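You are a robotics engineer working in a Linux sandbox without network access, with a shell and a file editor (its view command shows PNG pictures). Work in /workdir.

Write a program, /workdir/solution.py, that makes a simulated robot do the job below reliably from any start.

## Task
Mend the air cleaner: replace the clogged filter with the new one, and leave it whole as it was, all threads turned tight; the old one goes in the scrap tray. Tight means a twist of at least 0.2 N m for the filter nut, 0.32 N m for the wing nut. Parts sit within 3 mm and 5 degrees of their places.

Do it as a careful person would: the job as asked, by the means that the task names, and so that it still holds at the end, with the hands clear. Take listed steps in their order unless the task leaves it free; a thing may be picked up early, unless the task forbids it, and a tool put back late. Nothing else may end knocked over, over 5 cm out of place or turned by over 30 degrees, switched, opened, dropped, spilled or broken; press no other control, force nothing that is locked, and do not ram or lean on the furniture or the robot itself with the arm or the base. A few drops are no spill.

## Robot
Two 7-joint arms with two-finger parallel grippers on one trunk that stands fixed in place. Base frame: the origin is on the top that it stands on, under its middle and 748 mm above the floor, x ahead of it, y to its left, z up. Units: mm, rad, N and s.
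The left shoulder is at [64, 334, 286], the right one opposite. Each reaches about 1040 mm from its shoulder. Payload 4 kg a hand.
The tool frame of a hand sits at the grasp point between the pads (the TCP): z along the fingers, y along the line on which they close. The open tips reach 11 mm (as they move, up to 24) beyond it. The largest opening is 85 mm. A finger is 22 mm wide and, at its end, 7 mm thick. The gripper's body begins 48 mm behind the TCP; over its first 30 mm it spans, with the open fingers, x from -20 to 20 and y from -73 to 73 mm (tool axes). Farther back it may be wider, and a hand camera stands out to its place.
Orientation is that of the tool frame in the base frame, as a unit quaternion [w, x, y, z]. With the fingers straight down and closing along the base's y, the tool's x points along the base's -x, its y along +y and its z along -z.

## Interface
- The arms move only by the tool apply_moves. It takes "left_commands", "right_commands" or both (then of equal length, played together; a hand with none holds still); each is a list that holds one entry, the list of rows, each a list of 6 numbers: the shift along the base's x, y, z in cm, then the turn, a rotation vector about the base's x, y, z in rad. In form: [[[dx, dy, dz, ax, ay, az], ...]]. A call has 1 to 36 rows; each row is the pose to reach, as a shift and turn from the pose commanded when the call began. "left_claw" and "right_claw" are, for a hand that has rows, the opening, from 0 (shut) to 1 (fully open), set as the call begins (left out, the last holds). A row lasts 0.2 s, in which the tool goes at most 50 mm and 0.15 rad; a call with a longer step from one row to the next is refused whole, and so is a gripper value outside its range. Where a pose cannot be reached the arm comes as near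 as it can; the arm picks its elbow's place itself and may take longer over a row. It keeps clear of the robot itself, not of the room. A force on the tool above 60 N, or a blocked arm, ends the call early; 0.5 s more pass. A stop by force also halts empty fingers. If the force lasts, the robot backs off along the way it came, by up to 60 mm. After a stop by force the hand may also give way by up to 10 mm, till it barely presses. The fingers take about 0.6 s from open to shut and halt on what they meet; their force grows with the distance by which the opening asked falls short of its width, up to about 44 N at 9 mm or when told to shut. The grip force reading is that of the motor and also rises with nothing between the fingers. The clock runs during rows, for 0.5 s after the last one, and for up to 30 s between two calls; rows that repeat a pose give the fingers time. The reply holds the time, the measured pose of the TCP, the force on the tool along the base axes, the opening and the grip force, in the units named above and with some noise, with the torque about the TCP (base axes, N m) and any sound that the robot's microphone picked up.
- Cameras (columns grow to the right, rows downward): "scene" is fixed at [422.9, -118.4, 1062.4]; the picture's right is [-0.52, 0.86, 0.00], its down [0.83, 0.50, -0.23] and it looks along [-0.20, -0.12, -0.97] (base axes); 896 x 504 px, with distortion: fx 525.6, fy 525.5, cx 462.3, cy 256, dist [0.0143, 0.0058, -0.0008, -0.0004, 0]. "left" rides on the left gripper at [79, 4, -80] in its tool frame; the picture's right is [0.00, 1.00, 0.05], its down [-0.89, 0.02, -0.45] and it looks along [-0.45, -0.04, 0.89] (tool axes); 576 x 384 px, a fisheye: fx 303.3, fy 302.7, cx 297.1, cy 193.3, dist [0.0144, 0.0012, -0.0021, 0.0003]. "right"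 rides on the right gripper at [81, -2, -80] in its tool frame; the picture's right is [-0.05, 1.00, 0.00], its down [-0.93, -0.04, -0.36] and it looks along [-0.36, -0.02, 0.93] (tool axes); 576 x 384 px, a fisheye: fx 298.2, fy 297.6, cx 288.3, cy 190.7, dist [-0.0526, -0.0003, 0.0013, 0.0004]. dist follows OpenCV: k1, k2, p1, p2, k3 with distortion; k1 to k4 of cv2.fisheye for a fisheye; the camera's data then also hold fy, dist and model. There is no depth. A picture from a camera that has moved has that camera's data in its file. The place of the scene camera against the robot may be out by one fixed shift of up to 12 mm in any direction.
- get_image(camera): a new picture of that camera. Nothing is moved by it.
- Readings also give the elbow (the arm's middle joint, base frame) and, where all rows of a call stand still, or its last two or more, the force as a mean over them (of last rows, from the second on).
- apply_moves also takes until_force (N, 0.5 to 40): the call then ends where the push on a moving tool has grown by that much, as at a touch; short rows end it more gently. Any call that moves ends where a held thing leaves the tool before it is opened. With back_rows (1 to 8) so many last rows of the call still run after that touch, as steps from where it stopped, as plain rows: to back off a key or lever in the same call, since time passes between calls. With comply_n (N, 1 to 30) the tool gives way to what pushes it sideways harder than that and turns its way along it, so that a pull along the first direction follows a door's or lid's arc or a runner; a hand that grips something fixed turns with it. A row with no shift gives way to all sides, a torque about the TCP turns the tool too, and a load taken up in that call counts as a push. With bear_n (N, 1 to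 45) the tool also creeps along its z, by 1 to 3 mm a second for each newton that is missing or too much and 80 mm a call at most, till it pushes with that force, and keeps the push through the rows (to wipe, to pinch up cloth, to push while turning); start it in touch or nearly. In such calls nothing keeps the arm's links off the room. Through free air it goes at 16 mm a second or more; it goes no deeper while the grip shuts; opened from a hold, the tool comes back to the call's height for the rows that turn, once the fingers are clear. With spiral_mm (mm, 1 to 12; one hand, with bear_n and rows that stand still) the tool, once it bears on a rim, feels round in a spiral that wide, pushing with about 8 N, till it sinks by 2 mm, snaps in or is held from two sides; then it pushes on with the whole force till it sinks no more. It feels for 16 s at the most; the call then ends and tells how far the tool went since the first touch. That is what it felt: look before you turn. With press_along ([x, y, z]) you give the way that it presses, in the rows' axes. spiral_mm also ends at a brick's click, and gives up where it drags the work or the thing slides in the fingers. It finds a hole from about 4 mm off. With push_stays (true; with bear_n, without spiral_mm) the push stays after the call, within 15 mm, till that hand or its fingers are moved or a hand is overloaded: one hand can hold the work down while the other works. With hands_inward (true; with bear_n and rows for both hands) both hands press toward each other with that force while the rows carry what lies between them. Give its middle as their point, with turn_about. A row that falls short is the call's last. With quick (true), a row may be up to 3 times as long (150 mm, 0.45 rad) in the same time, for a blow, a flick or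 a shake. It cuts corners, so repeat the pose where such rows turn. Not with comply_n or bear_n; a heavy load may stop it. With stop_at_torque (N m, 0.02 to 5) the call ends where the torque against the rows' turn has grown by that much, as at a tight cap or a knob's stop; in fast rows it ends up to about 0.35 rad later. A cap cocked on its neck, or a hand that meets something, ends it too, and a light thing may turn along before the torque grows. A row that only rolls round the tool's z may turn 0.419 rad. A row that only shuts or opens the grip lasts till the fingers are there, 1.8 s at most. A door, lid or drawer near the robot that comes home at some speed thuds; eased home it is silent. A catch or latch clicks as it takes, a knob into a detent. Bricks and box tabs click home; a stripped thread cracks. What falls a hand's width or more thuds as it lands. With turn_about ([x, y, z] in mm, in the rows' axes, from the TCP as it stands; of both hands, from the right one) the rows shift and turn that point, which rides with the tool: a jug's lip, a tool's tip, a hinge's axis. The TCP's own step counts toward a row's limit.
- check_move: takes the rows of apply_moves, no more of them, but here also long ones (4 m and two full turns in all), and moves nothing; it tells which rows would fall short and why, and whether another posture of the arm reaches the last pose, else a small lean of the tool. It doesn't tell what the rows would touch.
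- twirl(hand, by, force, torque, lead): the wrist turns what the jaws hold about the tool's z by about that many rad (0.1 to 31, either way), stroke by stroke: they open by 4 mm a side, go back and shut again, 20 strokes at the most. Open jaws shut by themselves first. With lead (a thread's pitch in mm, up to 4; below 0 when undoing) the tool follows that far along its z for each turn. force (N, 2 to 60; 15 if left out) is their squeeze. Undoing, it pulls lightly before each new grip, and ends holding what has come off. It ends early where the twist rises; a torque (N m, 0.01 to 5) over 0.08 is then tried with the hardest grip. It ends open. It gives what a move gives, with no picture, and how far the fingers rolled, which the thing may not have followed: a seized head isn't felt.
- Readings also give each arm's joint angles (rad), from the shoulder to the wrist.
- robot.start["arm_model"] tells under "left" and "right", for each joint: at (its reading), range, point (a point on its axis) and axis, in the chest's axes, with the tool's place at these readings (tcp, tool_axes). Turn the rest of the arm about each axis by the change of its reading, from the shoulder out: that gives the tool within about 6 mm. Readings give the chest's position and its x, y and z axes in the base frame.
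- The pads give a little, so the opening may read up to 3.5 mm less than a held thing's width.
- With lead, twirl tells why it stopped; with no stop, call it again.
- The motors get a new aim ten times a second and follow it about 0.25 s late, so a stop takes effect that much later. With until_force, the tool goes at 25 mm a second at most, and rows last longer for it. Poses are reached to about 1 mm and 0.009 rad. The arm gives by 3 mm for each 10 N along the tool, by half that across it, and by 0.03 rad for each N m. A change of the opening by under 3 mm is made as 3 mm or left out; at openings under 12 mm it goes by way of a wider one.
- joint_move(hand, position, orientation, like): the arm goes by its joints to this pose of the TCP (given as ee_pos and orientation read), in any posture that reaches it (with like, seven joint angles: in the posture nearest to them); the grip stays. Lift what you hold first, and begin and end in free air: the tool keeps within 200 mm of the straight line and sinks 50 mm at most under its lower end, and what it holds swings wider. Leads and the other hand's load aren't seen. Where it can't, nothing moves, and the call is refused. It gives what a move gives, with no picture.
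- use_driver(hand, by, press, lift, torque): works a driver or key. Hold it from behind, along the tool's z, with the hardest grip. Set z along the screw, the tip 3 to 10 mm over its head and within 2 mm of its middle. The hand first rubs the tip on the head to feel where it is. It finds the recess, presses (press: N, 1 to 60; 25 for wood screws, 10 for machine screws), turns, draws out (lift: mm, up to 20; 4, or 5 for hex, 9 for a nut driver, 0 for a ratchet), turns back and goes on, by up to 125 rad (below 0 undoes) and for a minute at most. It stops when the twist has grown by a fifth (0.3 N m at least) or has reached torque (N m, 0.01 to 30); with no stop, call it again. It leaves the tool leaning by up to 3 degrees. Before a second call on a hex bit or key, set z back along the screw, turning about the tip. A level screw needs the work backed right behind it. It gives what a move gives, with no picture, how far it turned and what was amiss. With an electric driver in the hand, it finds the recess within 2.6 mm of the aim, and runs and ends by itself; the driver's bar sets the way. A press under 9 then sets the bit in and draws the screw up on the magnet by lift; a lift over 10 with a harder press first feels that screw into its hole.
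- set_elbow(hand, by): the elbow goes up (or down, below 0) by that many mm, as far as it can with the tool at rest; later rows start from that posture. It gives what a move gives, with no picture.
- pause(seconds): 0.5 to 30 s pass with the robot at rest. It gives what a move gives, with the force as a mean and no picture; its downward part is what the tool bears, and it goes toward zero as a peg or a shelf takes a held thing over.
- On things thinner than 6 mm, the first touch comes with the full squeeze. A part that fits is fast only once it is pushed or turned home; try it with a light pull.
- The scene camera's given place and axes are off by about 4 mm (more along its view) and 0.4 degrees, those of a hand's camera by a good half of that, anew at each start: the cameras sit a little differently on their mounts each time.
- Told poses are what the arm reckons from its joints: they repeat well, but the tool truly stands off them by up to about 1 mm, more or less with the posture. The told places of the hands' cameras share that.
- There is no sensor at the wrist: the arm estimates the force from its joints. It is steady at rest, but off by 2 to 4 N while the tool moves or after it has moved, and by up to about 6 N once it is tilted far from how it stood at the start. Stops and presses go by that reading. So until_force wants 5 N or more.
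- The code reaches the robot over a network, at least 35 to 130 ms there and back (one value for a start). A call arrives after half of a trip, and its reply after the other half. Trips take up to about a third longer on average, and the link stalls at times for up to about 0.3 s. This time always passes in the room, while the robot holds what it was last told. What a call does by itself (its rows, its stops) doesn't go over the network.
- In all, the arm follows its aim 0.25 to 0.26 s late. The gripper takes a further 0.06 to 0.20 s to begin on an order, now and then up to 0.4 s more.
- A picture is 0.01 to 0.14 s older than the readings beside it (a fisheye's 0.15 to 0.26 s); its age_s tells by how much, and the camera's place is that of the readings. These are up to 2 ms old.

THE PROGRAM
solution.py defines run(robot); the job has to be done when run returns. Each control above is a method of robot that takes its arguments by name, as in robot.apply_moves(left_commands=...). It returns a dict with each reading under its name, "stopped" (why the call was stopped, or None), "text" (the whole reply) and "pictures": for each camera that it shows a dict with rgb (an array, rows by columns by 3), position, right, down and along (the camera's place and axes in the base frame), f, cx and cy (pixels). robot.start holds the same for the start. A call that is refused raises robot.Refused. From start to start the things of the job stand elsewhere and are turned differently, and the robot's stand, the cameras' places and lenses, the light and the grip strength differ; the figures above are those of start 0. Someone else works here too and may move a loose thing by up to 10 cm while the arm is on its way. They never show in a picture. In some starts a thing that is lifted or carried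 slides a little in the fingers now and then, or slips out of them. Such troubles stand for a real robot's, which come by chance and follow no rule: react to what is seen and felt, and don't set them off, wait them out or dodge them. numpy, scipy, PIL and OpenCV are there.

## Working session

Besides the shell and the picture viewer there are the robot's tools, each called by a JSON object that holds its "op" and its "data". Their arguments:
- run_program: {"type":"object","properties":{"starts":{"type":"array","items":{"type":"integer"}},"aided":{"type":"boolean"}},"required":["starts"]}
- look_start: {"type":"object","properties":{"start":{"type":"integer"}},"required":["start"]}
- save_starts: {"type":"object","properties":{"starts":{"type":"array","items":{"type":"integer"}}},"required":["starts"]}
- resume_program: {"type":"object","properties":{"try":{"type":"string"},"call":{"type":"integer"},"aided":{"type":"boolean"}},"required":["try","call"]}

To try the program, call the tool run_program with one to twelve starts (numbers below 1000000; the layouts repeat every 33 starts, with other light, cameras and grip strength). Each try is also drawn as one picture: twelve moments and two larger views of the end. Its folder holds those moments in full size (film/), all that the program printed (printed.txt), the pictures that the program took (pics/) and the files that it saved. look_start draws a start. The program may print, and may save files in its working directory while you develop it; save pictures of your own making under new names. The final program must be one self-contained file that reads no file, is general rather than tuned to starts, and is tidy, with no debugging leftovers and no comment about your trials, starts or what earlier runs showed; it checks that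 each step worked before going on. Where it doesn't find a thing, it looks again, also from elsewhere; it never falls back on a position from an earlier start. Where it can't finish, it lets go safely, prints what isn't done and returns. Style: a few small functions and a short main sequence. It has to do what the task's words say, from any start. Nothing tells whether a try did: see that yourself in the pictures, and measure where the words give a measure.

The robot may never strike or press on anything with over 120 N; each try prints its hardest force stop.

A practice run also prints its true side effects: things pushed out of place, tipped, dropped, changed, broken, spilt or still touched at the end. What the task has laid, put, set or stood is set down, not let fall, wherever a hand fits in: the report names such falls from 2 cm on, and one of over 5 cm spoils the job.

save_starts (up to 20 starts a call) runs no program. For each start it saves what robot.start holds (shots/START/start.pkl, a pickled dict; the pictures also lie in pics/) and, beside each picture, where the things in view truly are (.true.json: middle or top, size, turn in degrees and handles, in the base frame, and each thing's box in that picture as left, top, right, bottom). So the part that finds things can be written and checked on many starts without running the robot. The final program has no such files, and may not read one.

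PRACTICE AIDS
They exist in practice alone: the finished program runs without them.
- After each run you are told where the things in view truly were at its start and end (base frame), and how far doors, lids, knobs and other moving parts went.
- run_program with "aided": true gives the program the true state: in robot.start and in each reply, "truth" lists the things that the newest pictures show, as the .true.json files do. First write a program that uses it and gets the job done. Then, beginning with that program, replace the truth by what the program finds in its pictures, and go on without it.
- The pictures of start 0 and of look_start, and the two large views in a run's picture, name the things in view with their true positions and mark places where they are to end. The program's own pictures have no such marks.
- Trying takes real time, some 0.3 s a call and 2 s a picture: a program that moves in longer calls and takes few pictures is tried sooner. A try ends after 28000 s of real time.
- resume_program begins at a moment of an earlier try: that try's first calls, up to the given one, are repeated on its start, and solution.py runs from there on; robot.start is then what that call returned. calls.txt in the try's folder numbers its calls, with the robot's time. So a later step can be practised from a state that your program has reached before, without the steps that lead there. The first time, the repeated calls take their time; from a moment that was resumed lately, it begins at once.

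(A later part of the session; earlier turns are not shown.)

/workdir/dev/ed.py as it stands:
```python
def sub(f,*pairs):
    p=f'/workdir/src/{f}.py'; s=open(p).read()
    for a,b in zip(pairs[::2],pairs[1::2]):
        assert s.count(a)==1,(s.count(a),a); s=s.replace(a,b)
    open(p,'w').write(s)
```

```bash
cd /workdir && cat src/3_vision.py
```

```text
def lathe(outline):
    """A round solid, as a stack of rings."""
    return [np.array([np.c_[radius * heading(np.arange(24) * np.pi / 12), np.full(24, z)] for radius, z in outline])]


def block_pair(half, inner, outer, *levels):
    """Two blocks opposite each other along y, as stacks of rings."""
    corners = np.array([(half, inner), (half, outer), (-half, outer), (-half, inner)])
    return [np.array([np.c_[side * corners, np.full(4, z)] for z in levels]) for side in (1, -1)]


def mesh_edges(rings):
    """Short pieces of the edges of a stack of rings: middle, span, both faces' normals, weight, is-a-ring."""
    after = np.roll(rings, -1, 1)
    normals = np.cross(after[:-1] - rings[1:], after[1:] - rings[:-1])
    normals /= norm(normals, axis=-1, keepdims=True)
    cap = np.broadcast_to([0, 0, 1], normals[:1].shape)
    pieces = []
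    for edges, is_ring in (([rings, after, np.r_[-cap, normals], np.r_[normals, cap]], True),
                           ([rings[:-1], rings[1:], normals, np.roll(normals, 1, 1)], False)):
        for start, end, one, other in np.stack(edges, 2).reshape(-1, 4, 3):
            count = int(norm(end - start) / np.ptp(rings) * 5) + 1
            span = (end - start) / count
            in_end_face = one[2] * other[2] > 0.99
            if is_ring or not in_end_face:
                pieces += [np.r_[start + span * (k + 0.5), span, one, other, 3 if in_end_face else 1, is_ring]
                           for k in range(count)]
    return pieces


class Part:
    """A loose thing: its shape and colour, and where it was last known to be."""

    def __init__(self, name, colour, solids, waist=0, seat=0, tight=0):
        self.name, self.colour, self.tight, self.winged = name, colour, tight, len(solids) > 1
        self.edges = np.float32([piece for solid in solids for piece in mesh_edges(solid)])
        self.nominal = np.array([*self.edges[:, 1:3].max(0), waist, seat])
        self.edges[:, 2] -= self.nominal[1] / 2
        self.pose = np.zeros(6)
        self.on_stud = self.lost = False
        self.resize(1.0)

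    def resize(self, scale):
        """Set the measures; the waist is the width gripped, the seat the foot's height on the stud."""
        self.scale = scale
        self.radius, self.height, self.waist, self.seat = self.nominal * scale
        self.grip = max(self.height + 4, 26)                         # height of the TCP over the foot
        self.flank = self.waist / 2 if self.winged else self.radius  # height of the axis when it lies

    def width(self, at):
        """The width gripped in a pose: a fallen wing nut is taken across its wings."""
        return 2 * self.radius if self.winged and at[4] else self.waist

    def grip_pose(self, at, yaw, lean):
        """The pose of a hand that holds the part, near its upper end, as it rests in a pose."""
        if at[4] == LYING:
            xy = at[:2] + (0 if self.tight else self.height / 2 - 8) * heading(at[3])
            z, floor = at[2] + 11, at[2] - self.flank
        else:
            xy, floor = at[:2], at[2] - self.height / 2
            z = floor + self.grip
        z = max(z, floor + tip_depth(self.width(at), lean) + 1)
        return np.array([*xy + 17 * np.sin(lean) * heading(yaw), z, yaw, lean])

    def points(self):
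        return self.pose[:3] + Rotation.from_euler('ZYZ', self.pose[3:]).apply(self.edges[:, :3] * self.scale)

    def cylinder(self):
        points = self.points()
        return *self.pose[:2], norm(points[:, :2] - self.pose[:2], axis=1).max(), points[:, 2].max()

    def rests(self):
        """Upright, upside down and on its side: for each, the rows (height of the middle, yaw, tilt, roll)."""
        yaws = np.arange(24) * np.pi / 12
        ends = [[(self.height / 2, yaw, tilt, 0) for yaw in yaws[:12 if self.winged else 1]] for tilt in (0, np.pi)]
        rolls = (-0.27, 0.27) if self.winged else (0,)
        return ends + [[(self.flank, yaw, LYING, roll) for yaw in yaws for roll in rolls]]


def is_red(red, yellow, light, bench):
    return (red > 0.5) & (yellow < red - 0.1)


def is_orange(red, yellow, light, bench):
    return (red > bench[0] + 0.13) & (yellow > 0) | is_brass(red, yellow, light, bench)


def is_brass(red, yellow, light, bench):
    return (yellow > bench[1] + 0.1) & (yellow > red - 0.05)


def is_dark(red, yellow, light, bench):
    return (light < bench[2] - 0.35) & (red < 0.3) & (yellow < 0.3)


def is_dull(red, yellow, light, bench):
    return (light < bench[2] + 0.1) & (abs(red - 0.2) < 0.3)


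def is_blue(red, yellow, light, bench):
    return (red < -0.12) & (red + yellow < -0.45)


class View:
    """A picture of a hand camera."""

    def __init__(self, picture):
        self.picture = picture
        self.eye = np.float32(picture['position'])
        self.axes = np.float32([picture['right'], picture['down'], picture['along']])
        red, green, blue = cv2.split(np.log(cv2.GaussianBlur(np.float32(picture['rgb']), (0, 0), 1) + 8))
        self.tones = np.dstack([red - green, green - blue, red])  # redness, yellowness, lightness
        middle = self.plan(self.tones, 0)[BENCH_MIDDLE]
        self.bench_tone = np.median(np.r_[middle[middle[:, :2].sum(1) > 0.15], self.tones[100, ::20]], 0)
        self.fields = {}

    def project(self, points):
        x, y, z = np.moveaxis(np.float32(points - self.eye) @ self.axes.T, -1, 0)
        off_axis = np.hypot(x, y) + 1e-6
        angle = np.arctan2(off_axis, z)
        bent = angle / off_axis * np.polyval(np.float32([*self.picture['dist'][::-1], 1]), angle ** 2)
        return np.stack([x * bent * self.picture['f'] + self.picture['cx'],
                         y * bent * self.picture['fy'] + self.picture['cy']], -1, dtype=np.float32)

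    def plan(self, image, z):
        """The image laid onto BENCH_GRID at a height; zero where the camera does not see."""
        points = np.dstack([BENCH_GRID, np.full(BENCH_GRID.shape[:2], z)])
        return cv2.remap(np.float32(image), self.project(points), None, cv2.INTER_LINEAR)

    def coloured(self, part):
        """The pixels that could belong to the part."""
        return np.uint8(part.colour(*cv2.split(self.tones), self.bench_tone))

    def edges(self, part, blur):
        """Directions of the edges beside the part's colour, as vectors of twice their angle."""
        blur = max(1, round(blur * self.picture['f'] / max(self.eye[2] - part.pose[2], 100)))
        if (part, blur) not in self.fields:
            soft = cv2.GaussianBlur(np.log(np.float32(self.picture['rgb']) + 25), (0, 0), blur)
            down, right = np.gradient(soft, axis=(0, 1))
            doubled = ((right + 1j * down) ** 2).sum(-1)
            doubled /= abs(doubled) + (0.05 / blur ** 0.7) ** 2
            doubled *= cv2.dilate(self.coloured(part), np.ones((2 * blur + 5,) * 2))
            self.fields[part, blur] = np.float32(np.dstack([doubled.real, doubled.imag]))
        return self.fields[part, blur]

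    def match(self, part, poses, blur):
        """For each pose of the part, the share of its visible edges that the picture shows."""
        turns = np.float32(Rotation.from_euler('ZYZ', poses[:, 3:]).as_matrix())
        points, spans = part.edges[:, :3] * part.scale, part.edges[:, 3:6] * part.scale
        eyes = np.einsum('ni,nij->nj', self.eye - poses[:, :3], turns)
        one, other = (eyes @ normals.T > (points * normals).sum(1)
                      for normals in (part.edges[:, 6:9], part.edges[:, 9:12]))
        weights = ((one != other) | (one & (part.edges[:, 13] > 0))) * part.edges[:, 12]
        used = weights.any(0)
        start, end = (self.project((points + spans * half)[used] @ turns.transpose(0, 2, 1) + poses[:, None, :3])
                      for half in (-0.05, 0.05))
        u, v = np.moveaxis(end - start, -1, 0)
        length = np.hypot(u, v) + 1e-6
        seen = cv2.remap(self.edges(part, blur), (start + end) / 2, None, cv2.INTER_LINEAR)
        along = (seen[..., 0] * (v * v - u * u) - seen[..., 1] * 2 * u * v) / length
        return (along * weights[:, used]).sum(1) / (length * weights[:, used]).sum(1)

    def bare_bench(self):
        """The cells of BENCH_GRID that show the bench's own smooth colour."""
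        tones = self.plan(self.tones, 0)
        alike = norm((tones - self.bench_tone) / [0.1, 0.16, 0.6], axis=-1) < 1
        smooth = norm(np.gradient(tones[..., 2] - tones[..., :2].sum(-1)), axis=0) < 0.12
        alike = ndimage.binary_opening(ndimage.median_filter(alike, 5) & smooth, iterations=2)
        patches = ndimage.label(alike)[0]
        alike &= np.bincount(patches[BENCH_MIDDLE], minlength=patches.max() + 1)[patches] > 200
        stains = ndimage.label(~alike)[0]
        return alike | (np.bincount(stains.ravel())[stains] < 70)


def scores(views, part, poses, blur):
    """How well each pose of the part agrees with the two views that show it best."""
    batches = np.array_split(poses, len(poses) // 400 + 1)
    each = [np.concatenate([view.match(part, batch, blur) for batch in batches]) for view in views]
    return np.sort(each, axis=0)[-2:].mean(0)


def refine(views, part, poses, free, odds):
    """Climb from the likeliest poses along the free coordinates; returns the best sighting."""
    poses = poses[np.argsort(-scores(views, part, poses, 2) - value_at(odds, poses))[:12]]
    moves = np.diag([1, 1, 1, *[1 / part.radius] * 3])[free]
    moves = np.r_[np.zeros((1, 6)), moves, -moves]
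    for step, blur in ((2, 2), (1, 1), (0.4, 0.5), (0.15, 0.5)):
        for _ in range(2 * len(free)):
            tried = poses[:, None] + step * moves
            score = scores(views, part, tried.reshape(-1, 6), blur).reshape(len(poses), -1)
            poses = tried[np.arange(len(poses)), score.argmax(1)]
    return likeliest(map(Sighting, score.max(1) + value_at(odds, poses), score.max(1), poses))


def fit(views, part, odds, floor, rests):
    """The best sighting of the part resting on the floor. Each cell has a height and odds, -1 where it cannot be."""
    size = 2 * int(part.radius / CELL) + 1
    plans = [view.plan(view.coloured(part), floor + part.height / 2) for view in views]
    inner, outer = (np.sort(ndimage.uniform_filter(plans, (1, k, k)), axis=0)[-2:].min(0) for k in (size, 2 * size + 1))
    cells = (odds > -1) & (inner > 0.08)
    odds = odds + ndimage.maximum_filter(np.maximum(inner - 1.7 * outer, 0), 3)  # a patch of its colour and size
    places = np.c_[BENCH_GRID[cells], floor[cells], np.zeros((cells.sum(), 3))]
    best = Sighting(0, 0, part.pose)
    for rest in rests if cells.any() else []:
        poses = (places[:, None] + np.pad(rest, ((0, 0), (2, 0)))).reshape(-1, 6)
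        sighting = refine(views, part, poses, [0, 1, 3] if len(rest) > 1 else [0, 1], odds)
        if sighting.merit > best.merit + 0.02:
            best = sighting
    return best


def find_tray(views, tray, bench):
    """The tray is the largest patch of blue. True if it was seen."""
    blue = np.sort([view.plan(view.coloured(tray), bench + 25) for view in views], axis=0)[-2:].min(0) > 0.5
    patches = ndimage.label(ndimage.binary_closing(blue, iterations=2))[0]
    counts = np.bincount(patches.ravel(), minlength=2)[1:]
    if counts.max() * CELL ** 2 < 6000:
        return False
    tray.pose[:3] = *cv2.minAreaRect(np.float32(BENCH_GRID[patches == counts.argmax() + 1]))[0], bench + 18
    return True


def camera_error(view, hand):
    """How far from their true place the pads of the open hand appear."""
    pads = Part('finger pads', lambda red, *_: np.ones_like(red), block_pair(*OPEN_PADS))
    pads.pose = np.r_[drawn_back(hand, 10), 0]
    shifts = np.mgrid[-12:13:2, -12:13:2, -16:17:4].reshape(3, -1).T
    poses = pads.pose + np.pad(shifts, ((0, 0), (0, 3)))
    return refine([view], pads, poses, [0, 1, 2], np.zeros((1, 1))).pose[:3] - pads.pose[:3]
```

```bash
cd /workdir && sed -n 1,260p src/4_job.py
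```

```text
class Job:
    """The arms, the parts, and what has been learned about the bench."""

    def __init__(self, robot):
        self.arms = [Arm(robot, 'left'), Arm(robot, 'right')]
        self.wing_nut = Part('wing nut', is_dark, lathe(HUB) + block_pair(*WINGS), waist=17.6, seat=142, tight=0.32)
        self.cover = Part('filter cover', is_red, lathe(COVER), waist=45, seat=48)
        self.nut = Part('filter nut', is_brass, lathe(NUT), waist=26.2, seat=108, tight=0.2)
        self.old = Part('clogged filter', is_dull, lathe(FILTER), waist=56, seat=48)
        self.new = Part('new filter', is_orange, lathe(FILTER), waist=56, seat=48)
        self.tray = Part('scrap tray', is_blue, lathe(TRAY))
        self.parts = [self.wing_nut, self.cover, self.nut, self.old, self.new]
        for part in self.parts:
            part.on_stud = part is not self.new
        self.bench = 0.0                               # z of the bench
        self.scale = 1.0                               # size of this air cleaner against the nominal one
        self.stud = np.zeros(2)                        # x, y of the stud
        self.main = None                               # the arm that works at the stud
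        self.stroke = None                             # yaws between which that hand rolls there
        self.bare = np.ones_like(BENCH_MIDDLE)         # cells of BENCH_GRID that are free of fixed things
        self.beyond = np.zeros(self.bare.shape)        # how deep each cell lies in what stands ahead of the cleaner
        self.relay = None                              # a place kept free for passing a part between the hands
        self.failures = 0                              # of the present step
        self.troubles = Trouble, robot.Refused
        self.random = np.random.default_rng(0)

    def resize(self, scale):
        self.scale = scale
        for part in self.parts:
            part.resize(scale)

    @property
    def stud_tip(self):
        return self.bench + STUD_HEIGHT * self.scale

    @property
    def cruise(self):
        return self.stud_tip + 60

    def at_stud(self, z, yaw):
        return np.r_[self.stud, z, yaw, 0]

    def seated(self, part):
        """The height of the TCP when it holds the part on its seat."""
        return self.bench + part.seat + part.grip

    def doubt(self, size=None):
        """Noise for merits, so that a step that failed is tried another way."""
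        return self.random.normal(0, 3 * self.failures, size)

    def standing(self, but):
        """What stands on the bench, as upright cylinders: x, y, radius, top."""
        loose = [part.cylinder() for part in self.parts + [self.tray]
                 if part is not but and not part.on_stud and not part.lost]
        columns = [(*arm.foot, 61, ROBOT_HEIGHT) for arm in self.arms]
        return np.array(loose + columns + TRUNK + [(*self.stud, self.cover.radius, self.stud_tip)])

    def obstacles(self, but):
        """Those cylinders and, as thin ones, all unknown things, taken to rise steeply from their edges."""
        low = np.minimum(STEEP * ndimage.distance_transform_edt(~self.bare) * CELL, STUD_HEIGHT)
        tall = np.minimum(STEEP * ndimage.maximum_filter1d(self.beyond, 21), TALLEST)
        unknown = np.dstack([BENCH_GRID, 0 * low, self.bench + np.maximum(low, tall)])[::2, ::2]
        return np.r_[unknown[~self.bare[::2, ::2]], self.standing(but)]


# ---------------------------------------------------------------- planning

def gaps(pose, discs, obstacles):
    """For each disc that rides on the hand and each obstacle near: the gap beside it, the disc's z, its top."""
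    points = pose[:3] + attitude(*pose[3:]).apply(discs[:, :3])
    near = obstacles[norm(obstacles[:, :2] - pose[:2], axis=1) < 160 + 250 * abs(pose[4]) + obstacles[:, 2]]
    beside = cdist(points[:, :2], near[:, :2]) - discs[:, 3:] - near[:, 2]
    return beside, points[:, 2:] - discs[:, 3:] * abs(np.sin(pose[4])), near[:, 3]


def safe_height(job, arm, pose, obstacles):
    """The least z at which the hand and its load are well clear of everything round a pose."""
    discs = np.r_[HAND, np.pad(arm.cargo[::5], ((0, 0), (0, 1)))] if arm.load else HAND
    beside, heights, tops = gaps(pose, discs, obstacles)
    below = np.where((beside < 25) & (tops < ROBOT_HEIGHT), tops, job.bench).max(1, initial=job.bench + 15)
    return pose[2] + (below + 12 - heights[:, 0]).max()


def merit(job, arm, pose, obstacles):
    """How well the hand fits into a pose: above zero if it is clear and not cramped, -inf if out of reach."""
    twist = abs(pose[3] - arm.bearing(pose))
    if twist > 2.3 or not (arm.reaches(pose) and arm.reaches(at_height(pose, job.cruise))):
        return -np.inf
    beside, heights, tops = gaps(pose, HAND, obstacles)
    gap = np.maximum(beside, heights - tops).min(initial=20)
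    cramp = max(CRAMPED - norm(drawn_back(pose, TOOL_LENGTH)[:2] - arm.foot), 0)
    ease = gap - 3 * twist - 10 * abs(pose[4]) - cramp / 5
    return 22 + ease - 100 * (gap < 2) - 45 * (cramp > 0) + job.doubt()


def holds(job, part, at, ways, obstacles):
    """The holds within reach on a part that rests in a pose, for some ways (arm, lean, end lean)."""
    for arm, lean, end_lean in ways:
        twists = TWISTS
        if part.winged or at[4] == LYING:
            turns = [0] if at[4] == LYING and lean != end_lean else [0, np.pi] if at[4] else [np.pi / 2, -np.pi / 2]
            twists = wrap(at[3] - arm.bearing(at) + np.array(turns))
        for yaw in arm.bearing(at) + twists:
            pose = part.grip_pose(at, yaw, lean)
            hold = Hold(merit(job, arm, pose, obstacles), arm, pose, end_lean)
            if np.isfinite(hold.merit):
                yield hold


def ways_forward(job, at, wish):
    """The ways to hold a part that bring it nearer to being upright in the wished (arm, lean)."""
    return [(arm, *TURN_OVER) for arm in job.arms] if at[4] else [(*wish, wish[1])]


def best_hold(job, part, at, wish):
    """A hold that is a way forward if one fits in, else the best by which the part can be moved."""
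    forward = ways_forward(job, at, wish)
    ways = forward + [(arm, lean, lean) for arm in job.arms for lean in LEANS]
    found = list(holds(job, part, at, ways, job.obstacles(part)))
    if not found:
        raise Trouble(f'no hand can get to the {part.name} or to its place')
    return max(found, key=lambda hold: hold.merit + 40 * ((hold.arm, hold.pose[4], hold.end_lean) in forward))


def free_places(job, part, spare_relay):
    """Clear places on the bench, the roomiest and handiest first."""
    room = ndimage.distance_transform_edt(job.bare) * CELL
    for x, y, radius, _ in job.standing(part):
        room = np.minimum(room, norm(BENCH_GRID - [x, y], axis=-1) - radius - 15)
    merits = np.minimum(room - part.radius, 50) - norm((BENCH_GRID - [230, job.stud[1]]) * [0.2, 0.06], axis=-1)
    if spare_relay:
        merits -= np.maximum(part.radius + 100 - norm(BENCH_GRID - job.relay, axis=-1), 0)
    usable = (room > part.radius + 10) & (BENCH_GRID[..., 0] > 0) & (BENCH_GRID % 15 == 0).all(-1)
    return BENCH_GRID[usable][np.argsort(job.doubt(usable.sum()) - merits[usable])]


def placement(job, arm, xy, floor, obstacles):
    """The best way to set the arm's load down at xy: merit, the hand's pose, and the pose the part then has."""
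    part, lean = arm.load, arm.hold.end_lean
    points = attitude(0, lean).apply(arm.cargo)
    low, high = points.min(0), points.max(0)
    z = floor + max(-low[2], tip_depth(arm.read('grip_width'), lean))
    poses = [np.array([*xy - (low[0] + high[0]) / 2 * heading(yaw), z, yaw, lean]) for yaw in arm.bearing(xy) + TWISTS]
    merits = [merit(job, arm, pose, obstacles) for pose in poses]
    pose = poses[np.argmax(merits)]
    if lean == arm.hold.pose[4]:
        yaw, tilt = part.pose[3] + pose[3] - arm.hold.pose[3], part.pose[4]
    else:
        yaw, tilt = pose[3], part.pose[4] - LYING
    return max(merits), pose, np.r_[xy, floor + (high[2] - low[2]) / 2, yaw, tilt, 0]


# ---------------------------------------------------------------- moving about

def lifted(job, arm, route, obstacles):
    """A route that clears everything and ends as low as is safe; a load goes no higher than need be."""
    heights = ndimage.maximum_filter1d([safe_height(job, arm, pose, obstacles) for pose in route], 3)
    end = at_height(route[-1], max(route[-1, 2], heights[-1]))
    route[:, 2] = np.maximum(ndimage.grey_closing(heights, 5), 0 if arm.load else np.maximum(route[:, 2], job.cruise))
    return np.array([arm.aim, *route, end])


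def travel(job, arm, pose, hover=0, **options):
    """Move to a place over a pose, by the lowest way that the arm can follow on into that pose."""
    arm.parked = False
    if not arm.load:
        arm.unwind()
    obstacles = job.obstacles(arm.load)
    paths = [lifted(job, arm, route, obstacles) for route in arm.routes(at_height(pose, pose[2] + hover))]
    for k in np.argsort([path[:, 2].mean() + 2 * k for k, path in enumerate(paths)]):
        if arm.count_reachable([*paths[k], pose]) > len(paths[k]):
            return arm.play(spaced(paths[k], 20 if arm.load or pose[2] < job.cruise else 35), **options)
    arm.barred.append(pose)
    raise Trouble(f'the {arm.side} arm has no way to where it has to go')


def park(job, arm):
    if not arm.parked:
        travel(job, arm, np.array([200, 700 * arm.outward, 400, 1.2 * arm.outward, 0]))
        arm.parked = True


def go(job, arm, pose, **options):
    """Travel, with the other arm out of the way."""
    for other in job.arms:
        if other is not arm:
            park(job, other)
    travel(job, arm, pose, **options)


# ---------------------------------------------------------------- finding things

def fit_on_seat(job, views, part, region):
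    return fit(views, part, region - 1.0, np.full(region.shape, job.bench + part.seat), part.rests()[:1])


def sight(job, views, part, region):
    """The best sighting of a loose part in a region; it is less likely to be among the fixed things."""
    for other in job.parts:
        if other is not part and not other.on_stud and not other.lost:
            region = region & ~within(other.pose, other.radius)
    stud = within(job.stud, 15)
    odds = np.where(region & (job.beyond < 25), -0.35 * ~(job.bare | stud), -1)
    floor = np.where(stud, part.seat + THREAD * (part.tight > 0), TRAY_FLOOR * within(job.tray.pose, 55))
    return fit(views, part, odds, job.bench + floor, part.rests())


def believe(job, part, sighting, least=0.42):
    """Take the part to be where it was sighted, if enough of it showed. True if so."""
    part.lost = sighting.score < least
    if not part.lost:
        part.pose, part.on_stud = sighting.pose, norm(sighting.pose[:2] - job.stud) < 10
    return not part.lost


def look_closely(job, arm, part):
    return believe(job, part, sight(job, [arm.look()], part, within(part.pose, 30 + part.radius)))


def overlook(job, xy):
    """A picture of a place from well above it, by the hand that is better placed."""
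    xy = np.array([np.clip(xy[0], 200, 340), xy[1]])
    arm = min(job.arms, key=lambda arm: abs(norm(xy - arm.foot) - 430) + 120 * arm.parked)
    xy = arm.foot + np.clip(norm(xy - arm.foot), 320, 600) * heading(arm.bearing(xy))
    go(job, arm, np.r_[xy, job.cruise + 40, 0, 0])
    return arm.look()


def look_round(job, part):
    """Pairs of pictures and the regions they show, first round where a thing was, then all over the bench."""
    last = part.pose[:2] + [40, 0]
    for xy in [last, *sorted(LOOKOUTS, key=lambda xy: norm(xy - last))]:
        yield [overlook(job, xy + [0, side]) for side in (-45, 45)], within(xy, 320)


def search(job, part):
    """Look for a loose part until a sighting is convincing, or take the best of all."""
    sightings = []
    for views, region in look_round(job, part):
        sightings.append(sight(job, views, part, region))
        if sightings[-1].merit > 0.62 + 0.05 * job.failures:
            break
    if not believe(job, part, likeliest(sightings), least=0.3):
        raise Trouble(f'the {part.name} was not found')


def search_tray(job):
    if not any(find_tray(views, job.tray, job.bench) for views, _ in look_round(job, job.tray)):
        raise Trouble('the scrap tray was not found')


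def recognise(job, views):
    """Find the air cleaner, its rough size, the tray and the new filter. True if all were seen."""
    covers = {}
    for scale in (0.88, 0.94, 1.0, 1.07):
        job.resize(scale)
        covers[scale] = fit_on_seat(job, views, job.cover, BENCH_GRID[..., 0] > 0)
    job.resize(max(covers, key=lambda scale: covers[scale].merit))
    job.cover.pose = covers[job.scale].pose
    job.stud = job.cover.pose[:2].copy()
```

```bash
cd /workdir && sed -n 261,600p src/4_job.py; cat src/9_debug.py; cat dev/build.py
```

```text
    return (covers[job.scale].score > 0.33 and find_tray(views, job.tray, job.bench)
            and believe(job, job.new, sight(job, views, job.new, ~within(job.stud, 60))))


def map_bench(job, views):
    job.bare = np.sum([view.bare_bench() for view in views], 0) >= 2
    job.bare |= within(job.new.pose, 50) | within(job.tray.pose, 100)
    x = BENCH_GRID[..., 0]
    job.beyond = x - np.maximum.accumulate(np.where(job.bare | (x < job.stud[0] + 90), x, x.min()))


def survey(job):
    """Look over the bench with both hands, map it, and choose the arm that works at the stud."""
    views = []
    for arm in sorted(job.arms, key=lambda arm: -arm.aim[1] * arm.outward):
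        travel(job, arm, np.array([300, 420 * arm.outward, 400, 0, 0]))
        views.append(arm.look())
    for arm in job.arms:
        go(job, arm, np.array([300, 130 * arm.outward, 400, 0, 0]))
        views.append(arm.look())
    if not recognise(job, views) and not recognise(job, views + [overlook(job, xy) for xy in LOOKOUTS]):
        raise Trouble('the air cleaner, the tray or the new filter was not found')
    map_bench(job, views)
    job.main = min(job.arms, key=lambda arm: abs(norm(job.stud - arm.foot) - 470))


def feel_bench(job):
    """Choose a place that both hands can get to, and feel the bench's height there."""
    obstacles = job.obstacles(None)
    for xy in free_places(job, job.old, spare_relay=False):
        at = np.r_[xy, job.bench + job.old.height / 2, 0, 0, 0]
        fitting = {arm: [hold for hold in holds(job, job.old, at, [(arm, 0, 0)], obstacles) if hold.merit > 0]
                   for arm in job.arms}
        if all(fitting.values()):
            pose = max(fitting[job.main], key=lambda hold: hold.merit).pose
            go(job, job.main, at_height(pose, job.cruise), opening=0)
            job.relay, job.bench = xy, job.main.feel_top(0, 25)
            return
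    raise Trouble('there is no free place on the bench')


def find_stroke(job):
    """The half turn over the stud, or as much of it as there is, that strains the arm least."""
    arm, heights = job.main, (job.seated(job.nut), job.seated(job.wing_nut), job.cruise)
    low, high = (way * min(arm.count_reachable([job.at_stud(z, way * k) for k in range(34)]) - 2 for z in heights)
                 for way in (-0.1, 0.1))
    length = min(np.pi, high - low)
    if length < 2.2:
        raise Trouble('the hand has no room to turn the nuts')
    slack = min(0.2, (high - low - length) / 2)
    first = np.clip(arm.bearing(job.stud) - length / 2, low + slack, high - length - slack)
    return first, first + length


def look_at_stud(job, yaw):
    job.main.line(job.at_stud(job.cruise, yaw))
    return job.main.look()


def find_wing_nut(job, views):
    """The wing nut's place on the stud, and the yaw in the stroke at which the fingers fit beside its wings."""
    part, middle = job.wing_nut, np.mean(job.stroke)
    part.pose[:3] = *job.stud, job.stud_tip
    _, shown, poses = zip(*[fit_on_seat(job, [view], part, within(job.stud, 25)) for view in views])
    if min(shown) < 0.3:
        raise Trouble('the wing nut was not seen on the stud')
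    return np.mean(poses, 0)[:2], np.clip(middle + wrap(poses[-1][3] + np.pi / 2 - middle, np.pi), *job.stroke)


def measure_cleaner(job):
    """Find the hand's stroke over the stud, the stud's place from both sides, and the cleaner's size by touch."""
    arm, cover = job.main, job.cover
    job.resize(job.scale * (cover.pose[2] - job.bench) / (cover.seat + cover.height / 2))
    go(job, arm, job.at_stud(job.cruise, 0), opening=85)
    job.stroke = find_stroke(job)
    views = [look_at_stud(job, yaw) for yaw in job.stroke[::-1]]
    job.stud, beside_wings = find_wing_nut(job, views)
    arm.line(job.at_stud(job.cruise, beside_wings), wait=3, opening=28)
    growth = (arm.feel_top(job.bench + job.wing_nut.seat, 35) - job.bench) / job.wing_nut.seat
    if abs(growth - 1) > 0.1:
        raise Trouble('the cover was not felt where it was seen')
    job.resize(job.scale * growth)
    job.stud, _ = find_wing_nut(job, views)


# ---------------------------------------------------------------- taking and setting down

def unscrew(job, part):
    """Turn the held nut off stroke by stroke."""
    arm, (first, last), z = job.main, job.stroke, job.main.aim[2]
    for _ in range(STROKES):
        z = min(z + PITCH * (last - arm.aim[3]) / (2 * np.pi), job.seated(part) + THREAD)
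        arm.line(job.at_stud(z, last), rate=0.3)
        if arm.load_is_free():
            return
        arm.regrasp(part, job.at_stud(z, first))
    raise Trouble(f'the {part.name} does not come off')


def take_off(job, part):
    """Take the uppermost part off the stud."""
    arm, yaw = job.main, job.stroke[0] if part.tight else np.mean(job.stroke)
    go(job, arm, job.at_stud(job.cruise, yaw))
    if part.winged:
        _, yaw = find_wing_nut(job, [look_at_stud(job, yaw)])
    arm.align(job.at_stud(job.cruise, yaw), opening=opening_for(part.waist))
    arm.to_height(job.seated(part) + 30)
    if arm.touch(job.seated(part)) and arm.aim[2] > job.seated(part) + 3:
        raise Trouble(f'the fingers do not get round the {part.name}')
    part.pose[4] = 0
    arm.grasp(part)
    if part.tight:
        unscrew(job, part)
    part.pose = np.r_[job.stud, arm.pose[2] - part.grip + part.height / 2, arm.aim[3] + np.pi / 2, 0, 0]
    arm.carry(Hold(0, arm, np.r_[arm.aim[:4], 0], 0))
    arm.to_height(job.stud_tip + part.grip + 12, step=10)
    return arm


def approach(job, part, wish):
    """Bring a hand over a loose part and look. Returns the hold on it, or None if it is not as it was."""
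    tilt, plan = part.pose[4], best_hold(job, part, part.pose, wish)
    go(job, plan.arm, plan.pose, hover=45, opening=85)
    if not look_closely(job, plan.arm, part) or part.pose[4] != tilt:
        return None
    found = holds(job, part, part.pose, [(plan.arm, plan.pose[4], plan.end_lean)], job.obstacles(part))
    return next((hold for hold in found if alike(hold.pose, plan.pose, 0.15)), None)


def pick(job, part, wish):
    """Take a part from wherever it is. Returns the arm that holds it."""
    for _ in range(TRIES):
        if part.lost:
            search(job, part)
        if part.on_stud:
            return take_off(job, part)
        hold = approach(job, part, wish)
        if hold:
            arm = hold.arm
            arm.align(hold.pose, opening=opening_for(part.width(part.pose)))
            if arm.touch(hold.pose[2]):
                arm.to_height(arm.aim[2] + 3)
            if arm.aim[2] < hold.pose[2] + 10:
                arm.grasp(part)
                arm.carry(hold)
                return arm
    raise Trouble(f'the {part.name} could not be picked up')


def set_down(job, arm, pose, landing):
    """Lower the held part by touch, let go, and see that it is there."""
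    part = arm.load
    go(job, arm, pose)
    if not arm.touch(pose[2] - 10) or arm.aim[2] > pose[2] + 20:
        job.bare &= ~within(pose, 30)
        raise Trouble(f'the {part.name} found no footing')
    part.pose = landing
    arm.release()
    if not look_closely(job, arm, part):
        search(job, part)


def stow(job, arm, wish, spare_relay=True):
    """Set the held part down at a clear place from which it can get on toward the wished hand."""
    part, obstacles = arm.load, job.obstacles(arm.load)
    for xy in free_places(job, part, spare_relay):
        fitness, pose, landing = placement(job, arm, xy, job.bench, obstacles)
        later = holds(job, part, landing, ways_forward(job, landing, wish), obstacles)
        if fitness > 0 and any(hold.merit > 0 for hold in later):
            return set_down(job, arm, pose, landing)
    raise Trouble(f'there is no free place for the {part.name}')


def fetch(job, part, wish):
    """Get the part upright into the wished (arm, lean), setting it down in between if need be."""
    for _ in range(TRIES):
        arm = pick(job, part, wish)
        if not part.pose[4] and (arm, arm.hold.end_lean) == wish:
            return
        stow(job, arm, wish, spare_relay=False)
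    raise Trouble(f'the {part.name} could not be got into the right hand')


def put_aside(job, part):
    """Take a part off the stud and stand it on the bench; one that fell there can stay for now."""
    if part.lost:
        search(job, part)
    if part.on_stud:
        stow(job, take_off(job, part), (job.main, 0))


def scrap(job, part):
    """Stand a part in the tray, and see that it is in it."""
    search_tray(job)
    if part.lost:
        search(job, part)
    if norm(part.pose[:2] - job.tray.pose[:2]) < 40 and not part.on_stud:
        return
    floor = job.bench + TRAY_FLOOR
    hold = best_hold(job, part, np.r_[job.tray.pose[:2], floor + part.height / 2, 0, 0, 0], (job.main, 0))
    fetch(job, part, (hold.arm, hold.end_lean))
    set_down(job, hold.arm, *placement(job, hold.arm, job.tray.pose[:2], floor, job.obstacles(part))[1:])
    search_tray(job)
    if norm(part.pose[:2] - job.tray.pose[:2]) > 40:
        raise Trouble(f'the {part.name} is not in the tray')


# ---------------------------------------------------------------- assembling

def lower_onto_stud(job, part):
    """Lower the held part over the stud, feeling for the hole if it lands on something."""
    arm, seated = job.main, job.seated(part)
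    pose = job.at_stud(seated, job.stroke[1] if part.tight else np.mean(job.stroke))
    go(job, arm, pose)
    arm.align(pose)
    arm.touch(seated - 6)
    if arm.pose[2] > (job.stud_tip + part.grip - 2.2 if part.tight else seated + 4):
        arm.play([arm.aim] * 2, bear_n=8, spiral_mm=6)
    if arm.pose[2] > seated + 20:
        raise Trouble(f'the {part.name} does not go over the stud')


def start_thread(job, part):
    """Give the held nut its first half turn round the stud, pressing lightly, and feel that it holds."""
    arm, (x, y) = job.main, job.main.aim[:2] - job.stud
    turns = np.linspace(0, job.stroke[0] - arm.aim[3], 14)[1:]
    places = job.stud + np.hypot(x, y) * heading(np.arctan2(y, x) + turns)
    arm.play([np.r_[xy, arm.aim[2], arm.aim[3] + turn, 0] for xy, turn in zip(places, turns)], bear_n=5)
    arm.to_height(arm.aim[2] + 2)
    if arm.load_is_free():
        raise Trouble(f'the {part.name} did not catch the thread')


def screw_down(job, part):
    """Run the nut down; where it drags, go on bit by bit until it keeps resisting, with more twist than is asked."""
    arm, (first, last) = job.main, job.stroke
    z, resistance, idle = job.seated(part) + 1.5, 0, []
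    arm.align(job.at_stud(z, first), opening=opening_for(part.waist))
    for _ in range(STROKES):
        arm.regrasp(part, job.at_stud(z + PITCH / 2, last))
        idle.append(arm.read('ft_torque')[2])
        drags = resistance or arm.line(job.at_stud(z, first), rate=0.25, stop_at_torque=0.3)
        while drags and arm.aim[3] > first + 0.05:
            arm.line(arm.aim - [0, 0, 0, 0.12, 0])
            twist = arm.read('ft_torque')[2] - np.median(idle)
            resistance = max(0, resistance + twist - 0.75 * part.tight)
            if resistance > 1.6 and twist > part.tight + 0.15:
                return
    raise Trouble(f'the {part.name} does not get tight')


def put_on(job, part):
    """Put a part on the stud, turn it tight if it is a nut, and feel that it is down on its seat."""
    arm, top = job.main, job.bench + part.seat + part.height
    put_aside(job, part)
    fetch(job, part, (arm, 0))
    lower_onto_stud(job, part)
    if part.tight:
        start_thread(job, part)
    part.on_stud = True
    if part.tight:
        screw_down(job, part)
    arm.release()
    across_wings = part.winged * np.copysign(np.pi / 2, np.mean(job.stroke) - arm.aim[3])
    arm.align(job.at_stud(top, arm.aim[3] + across_wings), opening=14)
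    if abs(arm.feel_top(top, 15) - top) > 2.5:
        raise Trouble(f'the {part.name} is not down on its seat')


# ---------------------------------------------------------------- the job

def free_hands(job):
    """Put down what is held: at a clear place or, as a last resort, right where it is."""
    for arm in job.arms:
        part = arm.load
        if part and part.on_stud:
            arm.release()
        elif part and job.failures < TRIES - 2:
            stow(job, arm, (arm, 0))
        elif part:
            arm.touch(job.bench)
            arm.release()
            part.pose[:2], part.lost = arm.aim[:2], True


def withdraw(job):
    for arm in job.arms:
        park(job, arm)


def attempt(job, step, *parts):
    """Do a step; after trouble, put down what is held and try again. True if it was done."""
    for job.failures in range(TRIES):
        try:
            free_hands(job)
            step(job, *parts)
            return True
        except job.troubles as trouble:
            print(f'{step.__name__}: {trouble}')
    return False


def run(robot):
    job = Job(robot)
    steps = [(survey,), (feel_bench,), (measure_cleaner,),
             (put_aside, job.wing_nut), (put_aside, job.cover), (put_aside, job.nut), (scrap, job.old),
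             (put_on, job.new), (put_on, job.nut), (put_on, job.cover), (put_on, job.wing_nut)]
    while steps and attempt(job, *steps[0]):
        steps.pop(0)
    attempt(job, withdraw)
    for step, *parts in steps:
        print('Not done:', step.__name__.replace('_', ' '), *(f'the {part.name}' for part in parts))
import sys, json, time, traceback, builtins, pickle
_run = run
def _f(v, n=1): return ' '.join(f'{x:.{n}f}' for x in np.ravel(v))
def _log(*a): builtins.print(*a, file=open('log.txt', 'a'))
def print(*a):
    _log('!!', *a); builtins.print(_S.n, ' '.join(map(str, a))[:130])
class _Spy:
    def __init__(s, robot):
        s.robot, s.start, s.Refused, s.n, s.last, s.T = robot, robot.start, robot.Refused, 0, robot.start, {}
    def where(s):
        names = [f.name for f in traceback.extract_stack()[:-2]]
        names = [n for n in names[len(names) - names[::-1].index('run'):] if n not in ('play', 'attempt', '<lambda>', '<listcomp>', '<genexpr>', 'line', 'to_height', 'go', 'fetch')]
        return '/'.join(names[-3:])
    def apply_moves(s, **kw):
        r = s.last = s.robot.apply_moves(**kw); s.n += 1
        h = 'left' if 'left_commands' in kw else 'right'; g = lambda k: r[f'{h}_{k}']
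        e = Rotation.from_quat(np.roll(g('orientation'), -1)).as_euler('ZYX')
        extra = [l for l in r['text'].split('\n') if not l.startswith(('left_', 'right_', 'chest', 'clock')) and 'joints allow' not in l and 'stops so far' not in l]
        extra = [re.sub(r'stopped in row.*force on the tool changed.*', 'TOUCH', re.sub(r'stopped in row.*torque grew.*', 'TORQUE', l)) for l in extra]
        _log(f"{s.n} {r['clock']:.0f} {h[0]} {s.where()} p={_f(g('ee_pos'))} y={e[0]:.2f}" + (f" l={e[1]:.2f}" if abs(e[1]) > .02 else '') + f" F={_f(g('contact_force'), 0)} Tz={g('ft_torque')[2]:.2f} w={g('grip_width')}" + (f" q={_f(g('joint angles'))}" if s.where().endswith('travel') or extra[:1] not in ([], ['TOUCH'], ['TORQUE']) else ''), *extra)
        return r
    def check_move(s, **kw):
        r = s.robot.check_move(**kw); s.n += 1
        if 'every row' not in r['text']: _log(s.n, 'check', s.where(), re.sub(r'(, \d+)+', '..', r['text'])[:150])
        return r
    def get_image(s, camera):
        r = s.robot.get_image(camera=camera); s.n += 1
        T = r.get('truth', []); s.T.update({t['name']: t for t in T})
        part = None; f = sys._getframe()
        while f and part is None: part = f.f_locals.get('part'); f = f.f_back
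        name = getattr(part, 'name', None)
        json.dump(dict(n=s.n, cam=camera, where=s.where(), part=name, truth=T, **{k: s.last.get(f'{camera}_{k}') for k in ('ee_pos', 'orientation', 'grip_width')}), o := open('views.jsonl', 'a'), default=lambda a: np.array(a).tolist()); o.write('\n'); o.close()
        return r
    def __getattr__(s, k):
        def call(**kw):
            r = getattr(s.robot, k)(**kw); s.n += 1; _log(s.n, k, kw, r.get('clock'), r.get(f"{kw.get('hand')}_joint angles"), r.get(f"{kw.get('hand')}_ee_pos"), r.get('stopped')); return r
        return call
_fit, _attempt = fit, attempt
def fit(views, part, *a):
    t0 = time.process_time(); r = me, sc, po = _fit(views, part, *a); t = _S.T.get(part.name)
    _log(_S.n, f'FIT {part.name} x{len(views)} {sc:.2f}/{me:.2f} at {_f(po[:3], 0)} yaw={np.degrees(po[3]):.0f} tilt={np.degrees(po[4]):.0f} {time.process_time() - t0:.0f}s', f"| err={_f(po[:3] - t['centre'])} yaw={t['yaw']} tilt={t['tilt']}" if t else '')
    return r
def attempt(job, step, *parts):
    state = dict(job={k: getattr(job, k) for k in ('bench', 'scale', 'stud', 'stroke', 'relay')}, bare=np.packbits(job.bare), main=job.main and job.arms.index(job.main), arms=[(np.median(a.camera_errors, 0) if a.camera_errors else None, a.parked) for a in job.arms], parts=[(p.pose, p.on_stud, p.lost) for p in job.parts + [job.tray]])
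    pickle.dump(state, open(f'state_{_S.n}.pkl', 'wb'))
    _log('==', _S.n, step.__name__, *[p.name for p in parts], f'bench={job.bench:.1f} scale={job.scale:.3f} stud={_f(job.stud)}', _f(job.stroke or 0, 2))
    return _attempt(job, step, *parts)
def _restore(robot, blob):
    import zlib, base64
    state = pickle.loads(zlib.decompress(base64.b64decode(blob))); job = Job(robot); job.__dict__.update(state['job']); job.resize(job.scale)
    job.bare = np.unpackbits(state['bare'])[:job.bare.size].reshape(job.bare.shape) > 0; job.main = job.arms[state['main']]
    x = BENCH_GRID[..., 0]; job.beyond = x - np.maximum.accumulate(np.where(job.bare | (x < job.stud[0] + 90), x, x.min()))
    for a, (e, a.parked) in zip(job.arms, state['arms']): a.camera_errors = [e] * 3
    for p, (p.pose, p.on_stud, p.lost) in zip(job.parts + [job.tray], state['parts']): pass
    return job
def run(robot):
    global _S
    _S = _Spy(robot)
    try: _run(_S); builtins.print('END cpu', round(time.process_time()))
    except Exception as e:
        _log(traceback.format_exc()); builtins.print('FAIL', repr(e)[:200])
import sys,zlib,base64
mode=sys.argv[1]
fs=['1_head','2_arm','3_vision','4_job']+(['9_debug'] if mode!='final' else [])
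s='\n\n\n'.join(open(f'/workdir/src/{f}.py').read().strip('\n') for f in fs)+'\n'
if mode=='exp':  # build.py exp STATE.pkl < body
    blob=base64.b64encode(zlib.compress(open(sys.argv[2],'rb').read())).decode()
    s+=f'def _run(robot):\n    job = _restore(robot, "{blob}")\n'+''.join('    '+l for l in sys.stdin)
open('/workdir/solution.py','w').write(s); compile(s,'s','exec'); print(len(s.split('\n')),'lines')
```

```bash
cd /workdir/dev && python - <<'E'
from ed import sub
sub('4_job', "if sightings[-1].merit > 0.62 + 0.05 * job.failures:", "if sightings[-1].merit > 0.62 + 0.05 * job.failures and sightings[-1].score > 0.4:")
E
cd /workdir && python dev/build.py debug && cat dev/L.sh
```

```text
1156 lines
#!/bin/bash
# L.sh run from to [width]
awk -v a=$2 -v b=$3 '{ if ($1 ~ /^[0-9]+$/) n=$1; else if ($1=="==") n=$2; if (n>=a && n<=b) print }' /workdir/runs/*$1/log.txt | sed 's/(the readings are from after the stop); the commanded pose is now the measured one//; s/travel\/count_reachable//' | cut -c1-${4:-200}
```

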